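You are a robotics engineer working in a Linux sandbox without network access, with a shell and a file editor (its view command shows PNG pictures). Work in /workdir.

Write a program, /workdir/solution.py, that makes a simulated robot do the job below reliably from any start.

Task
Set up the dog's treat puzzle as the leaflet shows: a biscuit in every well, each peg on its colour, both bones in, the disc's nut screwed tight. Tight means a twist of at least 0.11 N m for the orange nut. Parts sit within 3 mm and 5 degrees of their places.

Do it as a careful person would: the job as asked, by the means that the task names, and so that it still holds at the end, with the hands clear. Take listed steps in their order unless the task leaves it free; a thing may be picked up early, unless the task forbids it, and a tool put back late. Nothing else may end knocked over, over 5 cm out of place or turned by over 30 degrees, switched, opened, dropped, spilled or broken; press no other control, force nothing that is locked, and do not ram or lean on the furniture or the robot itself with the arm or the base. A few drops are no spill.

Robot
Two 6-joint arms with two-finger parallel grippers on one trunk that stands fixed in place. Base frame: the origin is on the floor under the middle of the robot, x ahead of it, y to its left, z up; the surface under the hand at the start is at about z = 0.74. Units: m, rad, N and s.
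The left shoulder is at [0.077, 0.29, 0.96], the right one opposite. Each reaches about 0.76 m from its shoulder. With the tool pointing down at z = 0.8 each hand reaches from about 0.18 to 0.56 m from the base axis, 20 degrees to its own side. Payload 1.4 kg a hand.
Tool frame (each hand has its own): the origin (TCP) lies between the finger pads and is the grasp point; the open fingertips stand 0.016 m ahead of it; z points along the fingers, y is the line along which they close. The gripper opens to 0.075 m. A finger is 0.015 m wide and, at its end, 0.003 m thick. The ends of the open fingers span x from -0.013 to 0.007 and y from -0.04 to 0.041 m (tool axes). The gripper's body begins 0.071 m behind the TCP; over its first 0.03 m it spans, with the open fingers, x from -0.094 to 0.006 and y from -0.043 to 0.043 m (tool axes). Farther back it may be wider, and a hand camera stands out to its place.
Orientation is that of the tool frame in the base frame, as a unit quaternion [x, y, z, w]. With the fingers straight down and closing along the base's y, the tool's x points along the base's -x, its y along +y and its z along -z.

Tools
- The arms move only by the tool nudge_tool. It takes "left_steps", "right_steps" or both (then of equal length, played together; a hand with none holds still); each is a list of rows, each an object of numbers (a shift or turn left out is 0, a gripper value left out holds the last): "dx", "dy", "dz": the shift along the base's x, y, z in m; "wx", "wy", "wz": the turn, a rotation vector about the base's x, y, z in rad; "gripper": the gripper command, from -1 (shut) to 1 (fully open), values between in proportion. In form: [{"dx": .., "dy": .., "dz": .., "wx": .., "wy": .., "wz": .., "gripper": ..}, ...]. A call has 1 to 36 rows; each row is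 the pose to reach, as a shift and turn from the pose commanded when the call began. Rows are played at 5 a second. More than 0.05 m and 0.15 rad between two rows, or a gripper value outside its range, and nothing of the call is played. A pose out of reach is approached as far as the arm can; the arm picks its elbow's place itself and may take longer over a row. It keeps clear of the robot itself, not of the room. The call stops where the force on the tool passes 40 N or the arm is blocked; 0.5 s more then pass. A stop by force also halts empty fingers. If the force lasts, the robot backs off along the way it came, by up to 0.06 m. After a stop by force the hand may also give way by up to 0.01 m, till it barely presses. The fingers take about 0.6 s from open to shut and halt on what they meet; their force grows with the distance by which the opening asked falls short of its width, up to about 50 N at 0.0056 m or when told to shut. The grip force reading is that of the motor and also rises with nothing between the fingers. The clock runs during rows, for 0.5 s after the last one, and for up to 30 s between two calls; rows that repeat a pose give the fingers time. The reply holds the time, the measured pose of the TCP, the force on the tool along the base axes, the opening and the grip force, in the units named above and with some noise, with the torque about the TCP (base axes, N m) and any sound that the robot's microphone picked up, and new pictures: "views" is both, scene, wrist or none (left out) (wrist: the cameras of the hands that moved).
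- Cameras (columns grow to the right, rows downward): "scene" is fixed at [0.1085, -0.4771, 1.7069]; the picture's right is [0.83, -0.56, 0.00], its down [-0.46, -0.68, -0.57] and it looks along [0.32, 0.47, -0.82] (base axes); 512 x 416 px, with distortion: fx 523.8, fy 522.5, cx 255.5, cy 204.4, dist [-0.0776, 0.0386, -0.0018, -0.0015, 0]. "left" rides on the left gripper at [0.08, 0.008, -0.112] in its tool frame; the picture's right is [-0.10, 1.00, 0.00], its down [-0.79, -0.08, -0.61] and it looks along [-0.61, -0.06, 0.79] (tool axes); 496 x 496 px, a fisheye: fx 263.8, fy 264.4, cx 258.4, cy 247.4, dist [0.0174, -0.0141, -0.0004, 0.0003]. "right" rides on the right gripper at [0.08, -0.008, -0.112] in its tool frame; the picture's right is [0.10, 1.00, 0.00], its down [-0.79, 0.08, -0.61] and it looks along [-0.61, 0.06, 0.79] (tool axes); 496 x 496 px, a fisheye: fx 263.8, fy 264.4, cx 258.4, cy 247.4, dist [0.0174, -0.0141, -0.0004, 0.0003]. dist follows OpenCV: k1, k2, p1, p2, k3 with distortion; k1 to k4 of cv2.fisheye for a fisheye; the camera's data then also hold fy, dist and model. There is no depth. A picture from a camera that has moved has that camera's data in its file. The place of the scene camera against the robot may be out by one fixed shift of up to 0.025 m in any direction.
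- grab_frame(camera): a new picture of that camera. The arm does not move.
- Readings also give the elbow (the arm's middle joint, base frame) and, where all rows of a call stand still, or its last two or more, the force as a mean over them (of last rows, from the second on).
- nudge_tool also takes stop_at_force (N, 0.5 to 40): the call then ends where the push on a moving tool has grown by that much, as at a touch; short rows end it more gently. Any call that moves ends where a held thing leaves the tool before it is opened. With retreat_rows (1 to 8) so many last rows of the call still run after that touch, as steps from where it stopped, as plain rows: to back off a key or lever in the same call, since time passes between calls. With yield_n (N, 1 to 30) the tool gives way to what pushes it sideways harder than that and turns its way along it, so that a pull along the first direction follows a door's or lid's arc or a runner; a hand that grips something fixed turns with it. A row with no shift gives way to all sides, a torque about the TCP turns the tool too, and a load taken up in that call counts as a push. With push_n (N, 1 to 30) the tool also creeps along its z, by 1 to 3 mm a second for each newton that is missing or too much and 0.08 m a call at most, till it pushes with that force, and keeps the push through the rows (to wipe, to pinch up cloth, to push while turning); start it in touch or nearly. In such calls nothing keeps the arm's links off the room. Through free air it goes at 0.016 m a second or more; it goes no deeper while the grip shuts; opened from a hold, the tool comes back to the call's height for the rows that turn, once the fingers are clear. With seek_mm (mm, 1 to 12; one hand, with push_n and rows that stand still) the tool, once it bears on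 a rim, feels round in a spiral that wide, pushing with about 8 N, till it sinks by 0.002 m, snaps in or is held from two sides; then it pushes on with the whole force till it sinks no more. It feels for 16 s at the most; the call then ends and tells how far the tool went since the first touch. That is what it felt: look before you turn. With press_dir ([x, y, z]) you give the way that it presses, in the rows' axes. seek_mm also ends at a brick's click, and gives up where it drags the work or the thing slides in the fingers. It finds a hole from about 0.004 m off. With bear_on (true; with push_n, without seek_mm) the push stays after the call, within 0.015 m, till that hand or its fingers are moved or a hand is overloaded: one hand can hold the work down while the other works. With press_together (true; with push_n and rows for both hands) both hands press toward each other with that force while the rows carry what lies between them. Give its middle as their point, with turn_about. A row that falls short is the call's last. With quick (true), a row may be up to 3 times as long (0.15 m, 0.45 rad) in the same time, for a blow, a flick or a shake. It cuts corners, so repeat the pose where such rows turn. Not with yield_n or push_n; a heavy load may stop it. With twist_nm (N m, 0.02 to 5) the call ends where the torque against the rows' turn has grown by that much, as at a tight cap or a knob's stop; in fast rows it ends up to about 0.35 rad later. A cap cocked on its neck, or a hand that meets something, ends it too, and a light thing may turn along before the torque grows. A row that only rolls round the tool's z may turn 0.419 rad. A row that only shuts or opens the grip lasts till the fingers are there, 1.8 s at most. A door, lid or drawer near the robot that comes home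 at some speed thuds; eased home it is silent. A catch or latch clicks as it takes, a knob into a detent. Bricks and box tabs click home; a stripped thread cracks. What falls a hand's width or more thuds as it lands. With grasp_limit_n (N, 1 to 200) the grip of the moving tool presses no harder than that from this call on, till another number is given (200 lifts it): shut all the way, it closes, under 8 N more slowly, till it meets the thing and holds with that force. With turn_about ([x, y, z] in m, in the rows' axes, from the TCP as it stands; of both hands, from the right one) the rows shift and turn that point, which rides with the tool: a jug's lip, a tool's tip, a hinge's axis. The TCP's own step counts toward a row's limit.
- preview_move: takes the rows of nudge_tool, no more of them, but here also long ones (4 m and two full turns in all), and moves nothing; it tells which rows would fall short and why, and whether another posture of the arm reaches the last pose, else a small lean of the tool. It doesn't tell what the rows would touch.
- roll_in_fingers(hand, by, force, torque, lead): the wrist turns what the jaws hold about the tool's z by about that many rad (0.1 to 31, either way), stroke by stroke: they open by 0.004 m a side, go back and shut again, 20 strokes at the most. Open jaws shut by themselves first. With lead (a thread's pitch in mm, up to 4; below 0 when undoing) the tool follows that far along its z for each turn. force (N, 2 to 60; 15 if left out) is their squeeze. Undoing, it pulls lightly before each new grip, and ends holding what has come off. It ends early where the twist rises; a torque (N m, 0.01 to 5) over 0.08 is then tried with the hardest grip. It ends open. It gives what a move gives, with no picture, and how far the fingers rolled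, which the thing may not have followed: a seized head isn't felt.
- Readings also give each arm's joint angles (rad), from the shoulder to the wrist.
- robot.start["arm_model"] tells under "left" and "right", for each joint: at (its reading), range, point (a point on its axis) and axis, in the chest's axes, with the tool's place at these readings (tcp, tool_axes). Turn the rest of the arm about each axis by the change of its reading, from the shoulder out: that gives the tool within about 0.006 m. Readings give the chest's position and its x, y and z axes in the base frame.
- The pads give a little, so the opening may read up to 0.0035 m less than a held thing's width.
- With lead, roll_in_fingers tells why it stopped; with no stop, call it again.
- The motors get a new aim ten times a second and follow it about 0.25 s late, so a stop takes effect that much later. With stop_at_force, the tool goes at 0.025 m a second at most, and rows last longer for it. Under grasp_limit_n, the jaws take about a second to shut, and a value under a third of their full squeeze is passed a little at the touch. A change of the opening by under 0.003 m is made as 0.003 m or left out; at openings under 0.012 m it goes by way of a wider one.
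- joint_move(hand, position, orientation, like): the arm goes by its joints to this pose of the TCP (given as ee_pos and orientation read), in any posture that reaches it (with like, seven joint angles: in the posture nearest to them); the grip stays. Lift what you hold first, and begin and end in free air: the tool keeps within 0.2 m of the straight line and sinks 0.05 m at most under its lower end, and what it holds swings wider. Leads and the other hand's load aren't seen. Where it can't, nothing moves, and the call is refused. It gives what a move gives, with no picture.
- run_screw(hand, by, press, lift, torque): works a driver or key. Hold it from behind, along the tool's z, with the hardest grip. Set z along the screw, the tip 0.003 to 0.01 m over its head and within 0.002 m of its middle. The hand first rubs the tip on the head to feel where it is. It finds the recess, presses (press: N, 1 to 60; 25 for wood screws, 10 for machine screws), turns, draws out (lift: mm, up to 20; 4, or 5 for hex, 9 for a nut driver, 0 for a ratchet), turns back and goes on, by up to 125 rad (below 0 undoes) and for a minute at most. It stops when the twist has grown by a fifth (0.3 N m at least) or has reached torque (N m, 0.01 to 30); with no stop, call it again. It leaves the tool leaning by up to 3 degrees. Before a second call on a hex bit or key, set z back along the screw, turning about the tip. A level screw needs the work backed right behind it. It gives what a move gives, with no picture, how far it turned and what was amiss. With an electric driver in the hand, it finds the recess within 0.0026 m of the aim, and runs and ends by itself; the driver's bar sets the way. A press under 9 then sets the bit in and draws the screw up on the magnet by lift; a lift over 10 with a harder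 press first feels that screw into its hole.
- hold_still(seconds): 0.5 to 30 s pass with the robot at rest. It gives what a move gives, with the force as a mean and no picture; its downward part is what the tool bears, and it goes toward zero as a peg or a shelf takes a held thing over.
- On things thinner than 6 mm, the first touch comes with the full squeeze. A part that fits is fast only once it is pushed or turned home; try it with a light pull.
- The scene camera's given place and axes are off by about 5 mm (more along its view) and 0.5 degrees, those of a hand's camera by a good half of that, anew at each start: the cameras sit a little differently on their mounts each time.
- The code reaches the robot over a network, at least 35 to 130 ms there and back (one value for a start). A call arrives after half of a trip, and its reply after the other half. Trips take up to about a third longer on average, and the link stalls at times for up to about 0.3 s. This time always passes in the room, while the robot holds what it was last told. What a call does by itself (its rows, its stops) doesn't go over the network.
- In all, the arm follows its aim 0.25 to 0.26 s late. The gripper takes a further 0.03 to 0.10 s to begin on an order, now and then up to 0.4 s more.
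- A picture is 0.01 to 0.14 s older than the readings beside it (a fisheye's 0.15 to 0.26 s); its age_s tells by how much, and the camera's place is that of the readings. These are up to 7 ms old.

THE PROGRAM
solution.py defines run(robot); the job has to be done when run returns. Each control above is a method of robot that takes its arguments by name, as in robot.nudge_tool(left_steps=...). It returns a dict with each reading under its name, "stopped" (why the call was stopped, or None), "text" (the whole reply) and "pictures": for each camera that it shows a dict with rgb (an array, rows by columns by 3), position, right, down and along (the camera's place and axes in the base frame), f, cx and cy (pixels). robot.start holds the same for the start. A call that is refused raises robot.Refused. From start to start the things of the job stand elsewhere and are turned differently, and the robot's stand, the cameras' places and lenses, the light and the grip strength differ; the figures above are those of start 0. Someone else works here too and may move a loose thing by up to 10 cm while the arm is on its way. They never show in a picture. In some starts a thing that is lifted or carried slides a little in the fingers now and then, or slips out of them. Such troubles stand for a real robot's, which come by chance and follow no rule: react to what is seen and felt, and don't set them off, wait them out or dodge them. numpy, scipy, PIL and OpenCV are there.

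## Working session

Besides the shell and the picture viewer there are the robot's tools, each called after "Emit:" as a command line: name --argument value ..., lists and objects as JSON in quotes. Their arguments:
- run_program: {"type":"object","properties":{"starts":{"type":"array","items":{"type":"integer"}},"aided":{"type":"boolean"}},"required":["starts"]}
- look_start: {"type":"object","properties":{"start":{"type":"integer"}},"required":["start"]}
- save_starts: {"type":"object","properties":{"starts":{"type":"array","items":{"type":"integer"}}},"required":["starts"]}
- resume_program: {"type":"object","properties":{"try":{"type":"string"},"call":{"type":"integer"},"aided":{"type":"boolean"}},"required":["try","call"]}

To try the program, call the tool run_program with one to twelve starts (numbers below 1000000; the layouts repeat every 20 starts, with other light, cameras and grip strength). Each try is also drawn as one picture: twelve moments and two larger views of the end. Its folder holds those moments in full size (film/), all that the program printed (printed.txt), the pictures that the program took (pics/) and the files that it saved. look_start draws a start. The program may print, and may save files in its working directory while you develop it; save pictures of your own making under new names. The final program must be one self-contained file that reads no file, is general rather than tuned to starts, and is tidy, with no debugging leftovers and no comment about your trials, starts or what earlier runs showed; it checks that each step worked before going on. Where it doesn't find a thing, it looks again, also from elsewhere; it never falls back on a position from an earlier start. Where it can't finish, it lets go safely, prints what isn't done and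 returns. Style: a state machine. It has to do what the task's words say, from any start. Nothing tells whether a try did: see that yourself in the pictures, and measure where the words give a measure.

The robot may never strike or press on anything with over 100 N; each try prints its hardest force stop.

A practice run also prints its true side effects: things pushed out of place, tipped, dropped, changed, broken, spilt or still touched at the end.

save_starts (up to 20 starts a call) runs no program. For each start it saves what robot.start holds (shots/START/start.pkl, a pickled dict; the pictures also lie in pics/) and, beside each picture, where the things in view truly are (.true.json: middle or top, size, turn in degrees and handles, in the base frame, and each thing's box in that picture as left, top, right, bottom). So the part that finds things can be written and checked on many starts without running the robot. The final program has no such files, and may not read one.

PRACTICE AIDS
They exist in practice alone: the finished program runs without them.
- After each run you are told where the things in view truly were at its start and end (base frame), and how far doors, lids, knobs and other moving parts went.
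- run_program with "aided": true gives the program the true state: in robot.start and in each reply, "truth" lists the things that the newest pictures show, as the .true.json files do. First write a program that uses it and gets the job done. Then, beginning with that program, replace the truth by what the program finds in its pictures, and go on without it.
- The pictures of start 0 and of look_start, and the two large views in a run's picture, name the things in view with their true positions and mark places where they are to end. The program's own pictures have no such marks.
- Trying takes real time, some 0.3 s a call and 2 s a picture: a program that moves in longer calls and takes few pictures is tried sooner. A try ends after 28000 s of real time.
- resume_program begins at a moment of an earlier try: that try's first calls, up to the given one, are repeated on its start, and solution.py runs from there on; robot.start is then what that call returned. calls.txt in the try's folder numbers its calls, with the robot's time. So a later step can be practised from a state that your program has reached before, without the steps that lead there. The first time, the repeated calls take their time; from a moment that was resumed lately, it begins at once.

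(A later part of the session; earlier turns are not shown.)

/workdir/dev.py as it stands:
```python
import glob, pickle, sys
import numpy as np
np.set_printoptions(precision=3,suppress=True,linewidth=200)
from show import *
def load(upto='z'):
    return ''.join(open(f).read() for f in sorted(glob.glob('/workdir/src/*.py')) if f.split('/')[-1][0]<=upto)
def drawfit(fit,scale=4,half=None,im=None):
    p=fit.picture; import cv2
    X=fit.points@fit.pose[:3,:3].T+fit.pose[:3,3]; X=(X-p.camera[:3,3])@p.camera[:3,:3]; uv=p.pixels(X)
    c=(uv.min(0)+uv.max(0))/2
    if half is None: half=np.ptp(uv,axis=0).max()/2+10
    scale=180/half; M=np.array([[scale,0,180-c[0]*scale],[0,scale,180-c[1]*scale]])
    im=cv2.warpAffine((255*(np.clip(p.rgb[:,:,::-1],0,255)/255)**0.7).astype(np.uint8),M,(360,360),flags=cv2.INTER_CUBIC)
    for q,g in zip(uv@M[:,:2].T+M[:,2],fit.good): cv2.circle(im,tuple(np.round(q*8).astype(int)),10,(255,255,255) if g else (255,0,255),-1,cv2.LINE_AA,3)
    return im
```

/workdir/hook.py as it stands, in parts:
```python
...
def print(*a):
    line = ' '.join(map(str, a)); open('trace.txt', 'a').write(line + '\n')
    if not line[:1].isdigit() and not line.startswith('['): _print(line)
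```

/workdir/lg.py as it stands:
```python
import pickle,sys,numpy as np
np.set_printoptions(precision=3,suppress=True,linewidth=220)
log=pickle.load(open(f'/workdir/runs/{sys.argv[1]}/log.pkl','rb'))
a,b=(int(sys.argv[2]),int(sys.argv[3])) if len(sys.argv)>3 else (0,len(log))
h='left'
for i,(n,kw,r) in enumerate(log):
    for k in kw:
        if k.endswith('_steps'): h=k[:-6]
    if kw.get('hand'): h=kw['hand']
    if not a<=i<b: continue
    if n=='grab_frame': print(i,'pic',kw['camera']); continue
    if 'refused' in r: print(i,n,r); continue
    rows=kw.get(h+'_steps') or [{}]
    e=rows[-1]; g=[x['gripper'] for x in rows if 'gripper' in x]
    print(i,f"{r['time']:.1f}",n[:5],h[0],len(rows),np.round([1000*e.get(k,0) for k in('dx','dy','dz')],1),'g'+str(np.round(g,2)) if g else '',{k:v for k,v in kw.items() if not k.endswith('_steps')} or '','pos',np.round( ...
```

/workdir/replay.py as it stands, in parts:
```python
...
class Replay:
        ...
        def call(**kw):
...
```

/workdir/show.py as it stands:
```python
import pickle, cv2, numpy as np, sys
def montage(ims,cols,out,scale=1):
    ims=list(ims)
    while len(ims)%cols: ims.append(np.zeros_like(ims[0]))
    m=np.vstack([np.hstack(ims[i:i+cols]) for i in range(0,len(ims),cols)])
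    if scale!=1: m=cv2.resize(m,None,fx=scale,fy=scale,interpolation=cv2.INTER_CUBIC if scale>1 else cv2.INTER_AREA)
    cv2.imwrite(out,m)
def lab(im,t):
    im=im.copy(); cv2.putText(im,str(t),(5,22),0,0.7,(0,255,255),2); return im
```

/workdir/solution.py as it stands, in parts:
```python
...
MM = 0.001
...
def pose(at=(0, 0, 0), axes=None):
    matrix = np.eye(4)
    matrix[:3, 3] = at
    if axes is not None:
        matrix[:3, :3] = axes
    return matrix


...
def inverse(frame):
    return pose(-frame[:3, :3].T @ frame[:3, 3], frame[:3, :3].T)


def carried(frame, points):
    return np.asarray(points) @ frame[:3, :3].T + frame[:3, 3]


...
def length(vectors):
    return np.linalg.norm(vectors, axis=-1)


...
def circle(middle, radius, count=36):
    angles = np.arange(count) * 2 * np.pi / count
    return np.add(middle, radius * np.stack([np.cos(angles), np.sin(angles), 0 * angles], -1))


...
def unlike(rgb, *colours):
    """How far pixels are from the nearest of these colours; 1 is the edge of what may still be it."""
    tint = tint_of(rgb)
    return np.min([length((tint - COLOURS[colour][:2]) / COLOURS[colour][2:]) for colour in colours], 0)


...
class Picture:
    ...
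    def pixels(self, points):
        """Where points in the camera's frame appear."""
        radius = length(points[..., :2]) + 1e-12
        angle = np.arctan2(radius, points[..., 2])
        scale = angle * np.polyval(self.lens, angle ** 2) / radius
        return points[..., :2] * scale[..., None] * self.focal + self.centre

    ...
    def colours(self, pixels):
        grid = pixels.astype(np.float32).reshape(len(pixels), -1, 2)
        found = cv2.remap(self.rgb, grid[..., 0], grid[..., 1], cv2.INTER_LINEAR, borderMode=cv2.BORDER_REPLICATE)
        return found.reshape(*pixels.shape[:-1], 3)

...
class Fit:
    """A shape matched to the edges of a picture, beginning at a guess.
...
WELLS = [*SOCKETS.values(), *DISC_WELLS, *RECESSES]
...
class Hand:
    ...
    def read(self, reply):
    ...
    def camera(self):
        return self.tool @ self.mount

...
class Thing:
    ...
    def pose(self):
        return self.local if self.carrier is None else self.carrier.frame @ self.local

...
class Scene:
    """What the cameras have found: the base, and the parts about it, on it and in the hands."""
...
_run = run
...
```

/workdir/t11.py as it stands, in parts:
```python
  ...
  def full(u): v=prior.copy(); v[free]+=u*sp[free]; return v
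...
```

```bash
cd /workdir && grep -v -e settle -e ' load ' -e ' take ' runs/016_start0/trace.txt | cut -c1-170; cat > vp.py <<'EOF'
# vp.py run half cols call...: crops of the pictures near these calls
import sys
from show import *
from replay import *
R=Replay(sys.argv[1]); h=int(sys.argv[2]); ims=[]
for i in map(int,sys.argv[4:]):
    for j in (i-1,i,i-2,i+1,i+2,i+3):
        if j<len(R.log) and R.log[j][0]=='grab_frame':
            im=cv2.imread(list(R.log[j][2]['pictures'].values())[0]['file'])
            if h: im=im[225-h:225+h,258-h:258+h]
            ims.append(lab(cv2.resize((255*(im/255)**0.75).astype(np.uint8)[::-1,::-1],(320,320),interpolation=cv2.INTER_CUBIC),j)); break
montage(ims,int(sys.argv[3]),'tmp/a.png')
EOF
```

```text
[30.    0.03  0.52  0.74]
46 width nut [33.0]
52 bring nut [0.7, -0.7, -1.8, 3.3, -4.7, -1.9]
55 seat nut [-1.4, -2.6, 0.7, -5.1, -2.7, -1.6] [0.0, 0.16, 1.17]
60 seated nut [0.4, 2.5, -0.6, -6.7, 8.9, 0.4]
[31.63  0.22  0.52 -0.22]
74 width bone [13.4]
80 bring bone [0.4, 2.8, -0.7, -4.9, -0.1, -3.3]
86 seat bone [-2.5, -2.0, -5.5, 2.0, -32.8, -6.9] [0.93, 0.62, 3.02]
89 seat bone [-3.8, -1.2, -7.0, 0.1, 15.8, -3.4] [-2.23, -1.68, 1.94]
92 seat bone [-3.6, -0.8, -6.5, 5.1, 19.0, 1.3] [-1.96, -1.79, 2.1]
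95 seat bone [-2.3, -0.8, -5.6, 1.1, -21.0, -3.3] [-2.03, -1.23, 2.1]
98 seat bone [-3.6, -0.7, -6.4, -2.1, -12.1, 14.2] [-1.91, -1.48, 2.4]
101 seat bone [-4.4, -1.0, -7.5, -5.3, 37.4, -7.6] [-1.78, -1.61, 2.32]
106 seated bone [] True
106 seated bone [-7.1, -0.7, 3.1, -0.1, 35.2, 8.8]
[29.3   0.2   0.45 -0.19]
121 width bone [13.4]
127 bring bone [-2.9, 2.6, -1.1, -9.4, -12.4, 4.8]
131 bring bone [0.6, 0.3, 2.3, 0.9, -9.9, -5.4]
134 seat bone [2.8, -0.8, -5.2, -13.7, 2.6, -12.7] [0.67, -0.04, 3.34]
137 seat bone [-2.7, -1.8, -4.6, -16.7, -3.6, -1.7] [1.3, 0.13, 3.16]
140 seat bone [-1.8, 0.1, 0.3, -29.7, 6.8, -1.0] [-1.17, -1.43, 0.76]
145 seated bone [] True
145 seated bone [1.2, -0.2, -1.5, -2.6, 5.7, 2.9]
[20.    0.18  0.35 -0.6 ]
193 width disc [30.6]
199 bring disc [1.9, -4.5, 4.3, 0.6, -19.2, -0.8]
204 bring disc [0.5, 0.9, 3.0, -1.0, -8.6, 3.0]
210 bring disc [0.2, 0.6, 0.4, -0.2, -2.3, 2.3]
213 seat disc [-2.2, 1.7, -41.3, 5.7, 9.8, 2.2] [1.65, -1.09, 1.67]
216 seat disc [-0.3, -0.3, -35.8, 7.4, 13.7, -6.1] [-1.91, 0.96, -0.62]
219 seat disc [-0.9, -0.2, -35.4, 0.9, 11.5, -0.1] [-2.33, 1.32, -0.68]
222 seat disc [-0.7, 0.3, -36.1, -5.0, 15.9, -2.3] [-0.92, 0.31, -0.8]
225 seat disc [-0.9, 0.3, -36.9, -4.2, 16.5, -3.9] [-2.1, 0.83, -1.03]
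228 seat disc [-0.7, 0.5, -36.3, 0.8, 17.2, 2.6] [-1.89, 0.86, -0.75]
233 seated disc [-0.5, -1.0, 0.5, 9.5, 4.4, -35.5]
[17.89 -0.83  0.24  1.28]
246 width nut [32.6]
252 bring nut [-0.1, 2.9, -0.6, 21.5, 7.5, 7.1]
258 down nut [-0.4, -0.2, 32.9] [1.89, -1.23, 3.5] -0.02 0.03 None []
259 stroke  [] None 0.02 []
261 turned nut [-0.4, 0.7, 32.8] [-2.79, 0.57, 1.23] 0.0 0.03 None []
266 free nut [-0.2, 0.2, 32.4] True
271 stroke  [] None 0.03 []
273 turned nut [-0.5, 0.4, 32.2] [-0.93, 0.22, 1.44] 0.05 0.03 None []
278 free nut [-0.1, 0.2, 31.9] True
284 stroke  [] None 0.02 []
286 turned nut [-0.2, 0.3, 31.7] [-1.02, 0.51, 1.04] 0.02 0.03 None []
291 free nut [-0.4, 0.0, 32.1] True
296 stroke  [] None 0.05 []
298 turned nut [-0.4, 0.2, 31.5] [-3.21, 1.39, 0.02] 0.03 0.03 None []
303 free nut [0.2, 0.2, 31.1] True
306 stroke  [] None 0.01 []
308 turned nut [-0.3, 0.5, 31.1] [-1.59, 0.48, 1.19] 0.0 0.03 None []
313 free nut [-0.3, 0.1, 31.3] True
317 stroke  [] None 0.05 []
319 turned nut [-0.5, 0.6, 30.9] [-2.88, 0.8, -0.16] 0.03 0.03 None []
324 free nut [0.2, 0.4, 30.3] True
328 stroke  [] None 0.05 []
330 turned nut [-0.3, 0.3, 30.2] [-2.49, 0.81, 0.48] 0.03 0.03 None []
335 free nut [0.1, 0.2, 30.1] True
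338 stroke  [] None 0.02 []
340 turned nut [-0.4, 0.5, 30.1] [-2.69, 0.86, 0.95] 0.02 0.03 None []
345 free nut [0.2, 0.3, 29.7] True
```

```bash
cd /workdir && python3 lg.py 016_start0 79 104 | grep nudge | cut -c1-200; cat > ov.py <<'EOF'
# ov.py run call...: replays a run with its own solution and overlays the last fits of each picture
from dev import *
from replay import *
run=sys.argv[1]; want=list(map(int,sys.argv[3:])); half=int(sys.argv[2])
src=open('solution.py' if half<0 else f'runs/{run}/solution.py').read().split('_print = print')[0]; half=abs(half)
exec(src); trace=lambda *a:None; _p=print; print=lambda *a:None
R=Replay(run,max(want)+1); fits={}
oi=Fit.__init__
def init(s,p,shape,*a,**k):
    oi(s,p,shape,*a,**k)
    if s.share>0 and any(abs(R.i-w)<=1 for w in want): fits.setdefault(R.i,{})[shape.name,tuple(np.round(s.pose[:2,3]/0.03))]=(s,inverse(p.camera)@s.pose)
Fit.__init__=init
try: _run(R)
except (End,Setback) as e: _p(e)
ims=[]
for i,fs in fits.items():
    p=list(fs.values())[0][0].picture; sc=520/(2*half); M=np.array([[-sc,0,260+258*sc],[0,-sc,260+215*sc]])
    im=cv2.warpAffine((255*(np.clip(p.rgb[:,:,::-1],0,255)/255)**0.7).astype(np.uint8),M,(520,520),flags=cv2.INTER_CUBIC)
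    for (n,_),(f,rel) in fs.items():
        _p(i,n or 'board',round(f.share,2),f.count)
        for q,g in zip(p.pixels(carried(rel,f.points))@M[:,:2].T+M[:,2],f.good): cv2.circle(im,tuple(np.round(q*8).astype(int)),11,((0,255,0) if n else (255,255,0)) if g else (255,0,255),-1,cv2.LINE_AA,3)
    ims.append(lab(im,i))
montage(ims,min(len(ims),3),'tmp/a.png')
EOF
python3 ov.py 016_start0 130 79 85 100 105
```

```text
80 118.7 nudge r 3 [-1.   2.4 -0.2]   pos [573.5 -15.9 818.1] F [-1.7, -1.9, -0.3] Tz 0.01 w 0.0134 19.4  
81 119.9 nudge r 3 [-0.   0.8  0.1]   pos [573.6 -15.8 817.3] F [-1.6, -1.1, -1.0] Tz -0.01 w 0.0134 19.2  
82 121.2 nudge r 3 [-0.2  0.7  0.8]   pos [573.  -14.9 817.2] F [-1.2, -1.3, -0.3] Tz 0.04 w 0.0134 19.5  
83 123.3 nudge r 7 [ -0.1   0.2 -18. ]   pos [576.6 -14.2 810.2] F [2.7, 2.1, 3.0] Tz -0.06 w 0.0134 19.4  
86 127.5 nudge r 10 [-0.8  0.  -0. ]   pos [574.4 -13.3 811.4] F [-1.0, -1.3, 2.4] Tz 0.01 w 0.0134 19.9  
89 131.6 nudge r 10 [-1.3  0.1 -0.3]   pos [573.5 -13.5 810.6] F [-1.4, -1.9, 1.5] Tz -0.01 w 0.0134 19.3  
92 135.5 nudge r 9 [-0.6 -0.  -0.3]   pos [573.6 -14.  810.2] F [-1.9, -1.6, 2.0] Tz 0.01 w 0.0134 19.6  
95 139.4 nudge r 9 [ 0.2 -0.4  0.4]   pos [573.9 -13.8 810.9] F [-2.4, -1.4, 1.9] Tz 0.02 w 0.0134 19.7  
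98 143.4 nudge r 9 [-0.8  0.3  0. ]   pos [572.6 -13.7 811.2] F [-1.1, -1.7, 1.1] Tz 0.05 w 0.0134 19.4  
101 146.6 nudge r 5 [ 2.9  0.6 11.8]   pos [572.4 -14.  811.7] F [0.4, 0.9, -0.4] Tz 0.01 w 0.0134 19.6  
102 148.2 nudge r 2 [0. 0. 0.] g[0.12]  pos [572.4 -13.9 811.7] F [-1.4, -1.34, 0.25] Tz -0.01 w 0.0425 0.2  
103 150.1 nudge r 6 [-0.1 -0.7 40.5]   pos [571.1 -15.  844.7] F [0.1, -1.2, -0.1] Tz -0.03 w 0.0425 0.0  Traceback (most recent call last):
  File "/workdir/ov.py", line 7, in <module>
    R=Replay(run,max(want)+1); fits={}
  File "/workdir/replay.py", line 6, in __init__
    s.log=pickle.load(open(f'/workdir/runs/{run}/log.pkl','rb')); s.i=0; s.stop=stop; s.env=None
                      ~~~~^^^^^^^^^^^^^^^^^^^^^^^^^^^^^^^^^^^^^
FileNotFoundError: [Errno 2] No such file or directory: '/workdir/runs/<function run at 0x7f343a741080>/log.pkl'
```

View /workdir/tmp/a.png

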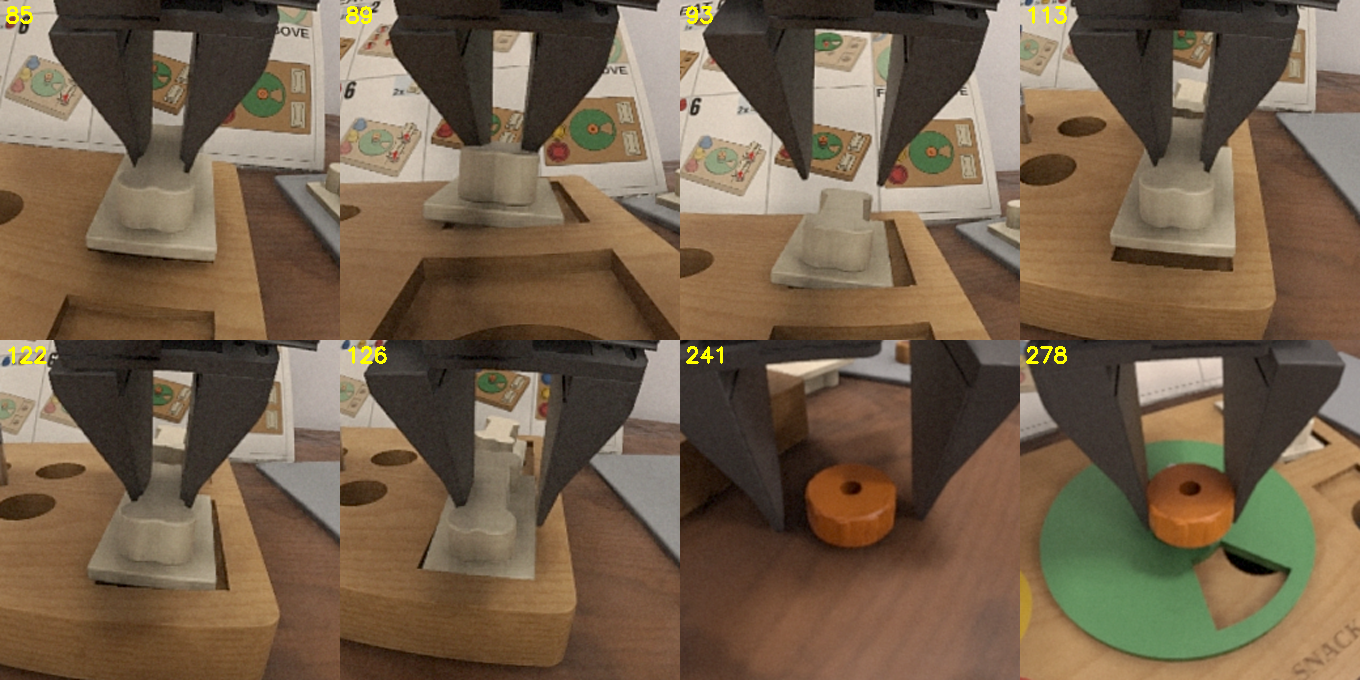

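```bash
cd /workdir && sed -i 's/^run=sys.argv\[1\]/RUN=sys.argv[1]/; s/runs\/{run}/runs\/{RUN}/; s/Replay(run,/Replay(RUN,/' ov.py && python3 ov.py 016_start0 130 79 100 105
```

```text
end
79 board 0.86 375
79 bone 0.87 135
100 board 0.68 292
100 bone 0.79 122
105 board 0.89 400
105 bone 0.92 108
105 biscuit 0.87 55
105 biscuit 0.17 6
105 biscuit 0.13 7
105 biscuit 0.27 11
105 biscuit 0.44 27
105 biscuit 0.16 11
105 biscuit 0.41 15
105 bone 0.84 130
```

View /workdir/tmp/a.png

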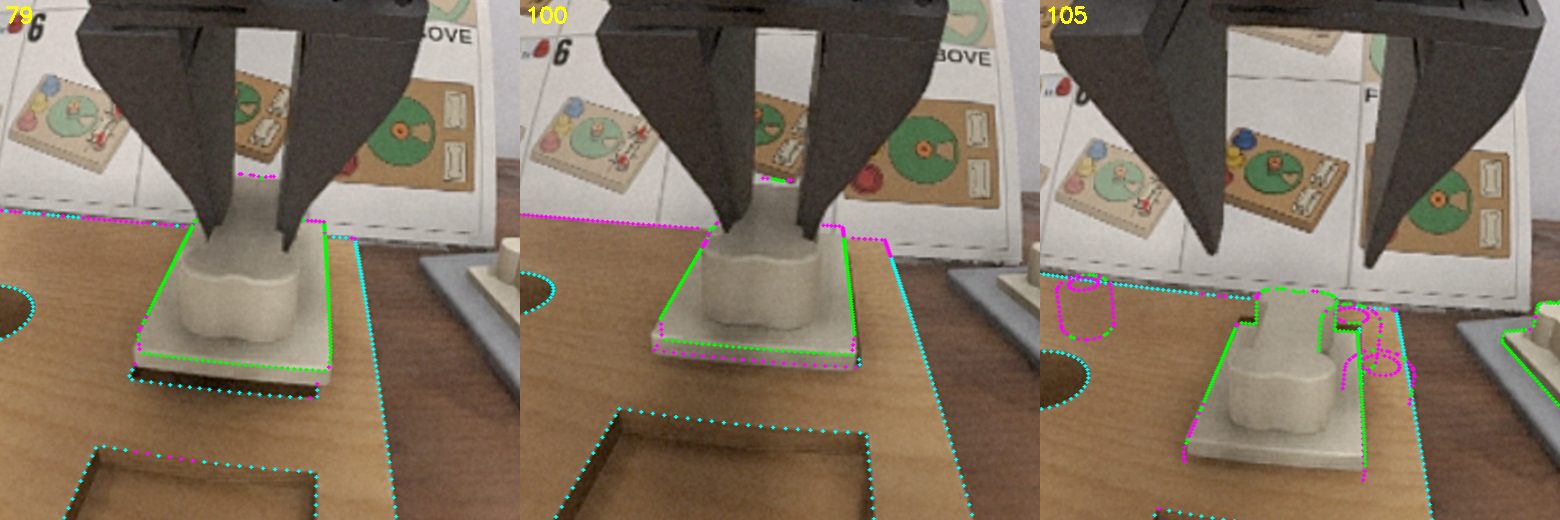

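```bash
cd /workdir && python3 - <<'EOF'
from show import *
from replay import *
R=Replay('016_start0'); ims=[]
idx=[j for j in range(60,146) if R.log[j][0]=='grab_frame']; print(idx)
for j in (idx[0],idx[2],79,105,139,144):
    im=cv2.imread(list(R.log[j][2]['pictures'].values())[0]['file'])
    cy=170 if j in(idx[0],105,144) else 205
    im=im[cy-70:cy+70,188:328]
    ims.append(lab(cv2.resize((255*(im/255)**0.9).astype(np.uint8)[::-1,::-1],(480,480),interpolation=cv2.INTER_CUBIC),j))
montage(ims,3,'tmp/a.png')
EOF
```

```text
[62, 67, 72, 76, 79, 85, 88, 91, 94, 97, 100, 105, 108, 115, 119, 123, 126, 130, 133, 136, 139, 144]
```

View /workdir/tmp/a.png

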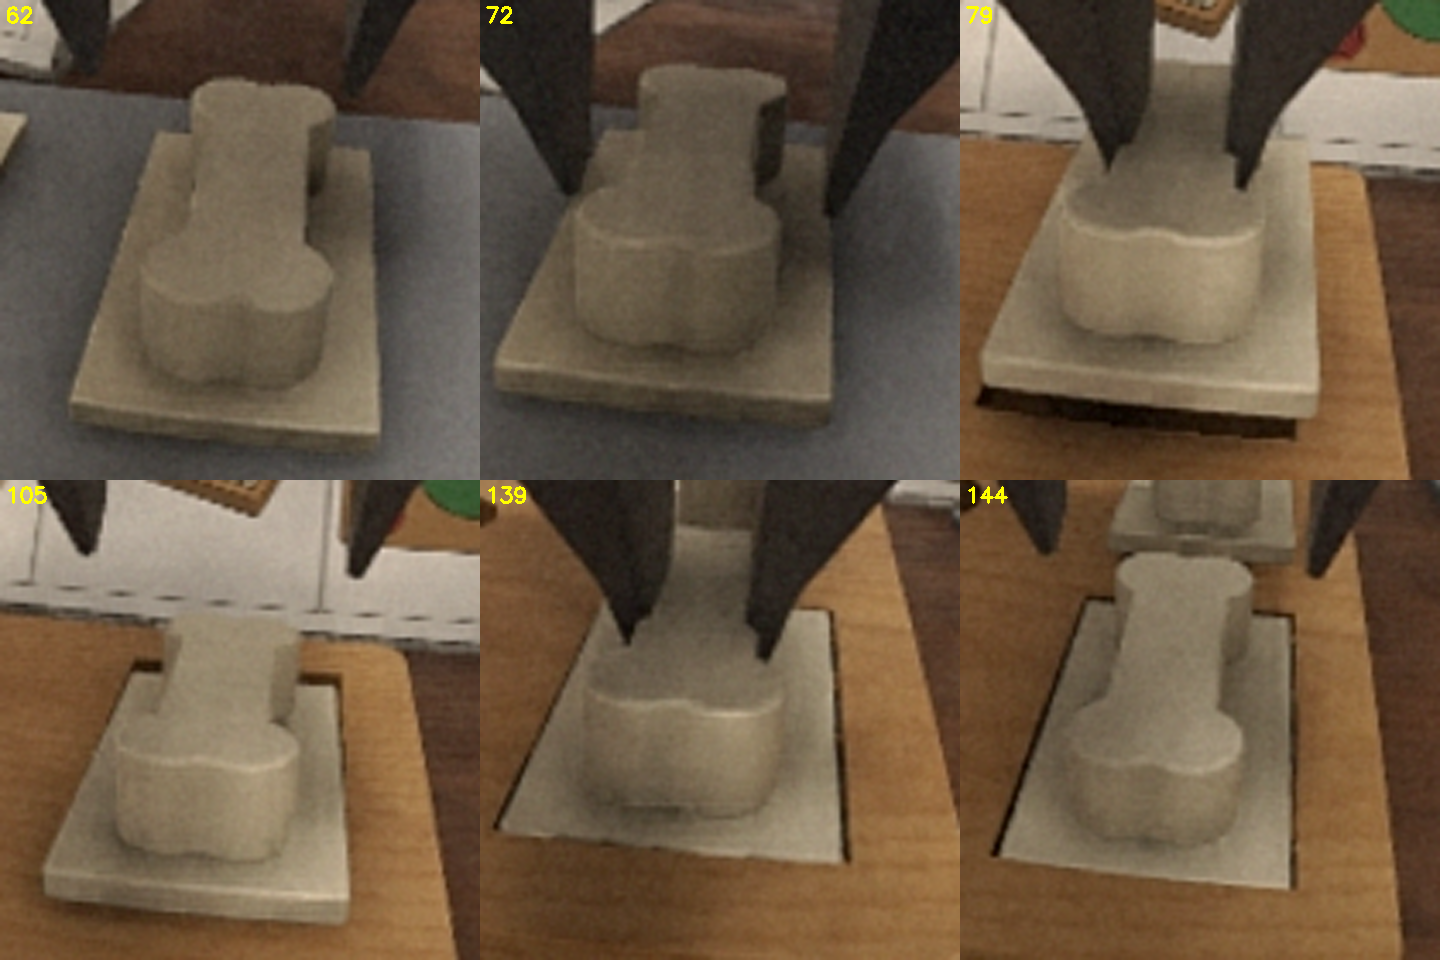

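```bash
cd /workdir && cat > t18.py <<'EOF'
from dev import *
from replay import *
exec(open('runs/013_start0/solution.py').read())
trace=lambda *a:None; _p=print; print=lambda *a:None
R=Replay('013_start0',135); ims=[]
orig=Scene.look
def lk(s,h):
    p=orig(s,h)
    if R.i in (131,133) or 128<R.i<134:
        row=[]
        for w in WELLS:
            g=np.stack(np.meshgrid(np.linspace(-22,22,110),np.linspace(-22,22,110),indexing='ij'),-1)
            P=carried(s.frame,np.dstack([g+w,np.full((110,110),-11.)])*MM)
            c=p.colours(p.pixels(carried(inverse(p.camera),P))); row.append((255*(c[:,:,::-1].clip(0,255)/255)**0.7).astype(np.uint8))
            e=p.camera[:3,3]-P[55,55]; inn=length(g)<14
            _p(R.i,w,'el',round(np.degrees(np.arcsin(e[2]/length(e)))),'marrow',(unlike(c[inn],'marrow')<1).sum()*0.16,np.percentile(c[inn].mean(-1),[5,50,95]).round())
        ims.append(np.hstack(row))
    return p
Scene.look=lk
try: _run(R)
except (End,Setback): pass
cv2.imwrite('tmp/a.png',np.vstack(ims))
import json; d=json.load(open('shots/0/pics/000_scene.json'))
for px in ((133,150),(190,270),(240,365)):
    u=cv2.undistortPoints(np.array([[px]],float),np.array([[d['f'],0,d['cx']],[0,d['fy'],d['cy']],[0,0,1]]),np.array(d['dist']))[0,0]
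    r=u[0]*np.array(d['right'])+u[1]*np.array(d['down'])+d['along']; _p(d['position']+r*(0.74-d['position'][2])/r[2])
EOF
python3 t18.py
```

```text
130 (68, 110) el 23 marrow 0.0 [27. 34. 56.]
130 (0, 110) el 26 marrow 0.0 [ 23.  57. 116.]
130 (-68, 110) el 29 marrow 82.4 [25. 39. 91.]
130 (30, 30) el 31 marrow 0.16 [11. 48. 67.]
130 (30, -30) el 36 marrow 0.0 [ 19.  34. 100.]
130 (-30, 30) el 36 marrow 0.0 [13. 24. 82.]
130 (-30, -30) el 45 marrow 63.68 [ 5. 36. 84.]
130 (52, -110) el 36 marrow 46.08 [ 25.  62. 106.]
130 (-52, -110) el 60 marrow 65.44 [ 14.  41. 108.]
133 (68, 110) el 33 marrow 0.32 [21. 29. 68.]
133 (0, 110) el 36 marrow 0.0 [ 16.  26. 103.]
133 (-68, 110) el 38 marrow 72.0 [16. 26. 65.]
133 (30, 30) el 41 marrow 0.0 [ 17.  48. 124.]
133 (30, -30) el 47 marrow 14.88 [ 1. 18. 68.]
133 (-30, 30) el 46 marrow 0.16 [13. 23. 96.]
133 (-30, -30) el 54 marrow 56.160000000000004 [ 6. 31. 75.]
133 (52, -110) el 50 marrow 42.88 [20. 42. 94.]
133 (-52, -110) el 70 marrow 56.800000000000004 [ 5. 30. 87.]
[0.333 0.383 0.74 ]
[0.283 0.02  0.74 ]
[ 0.258 -0.206  0.74 ]
```

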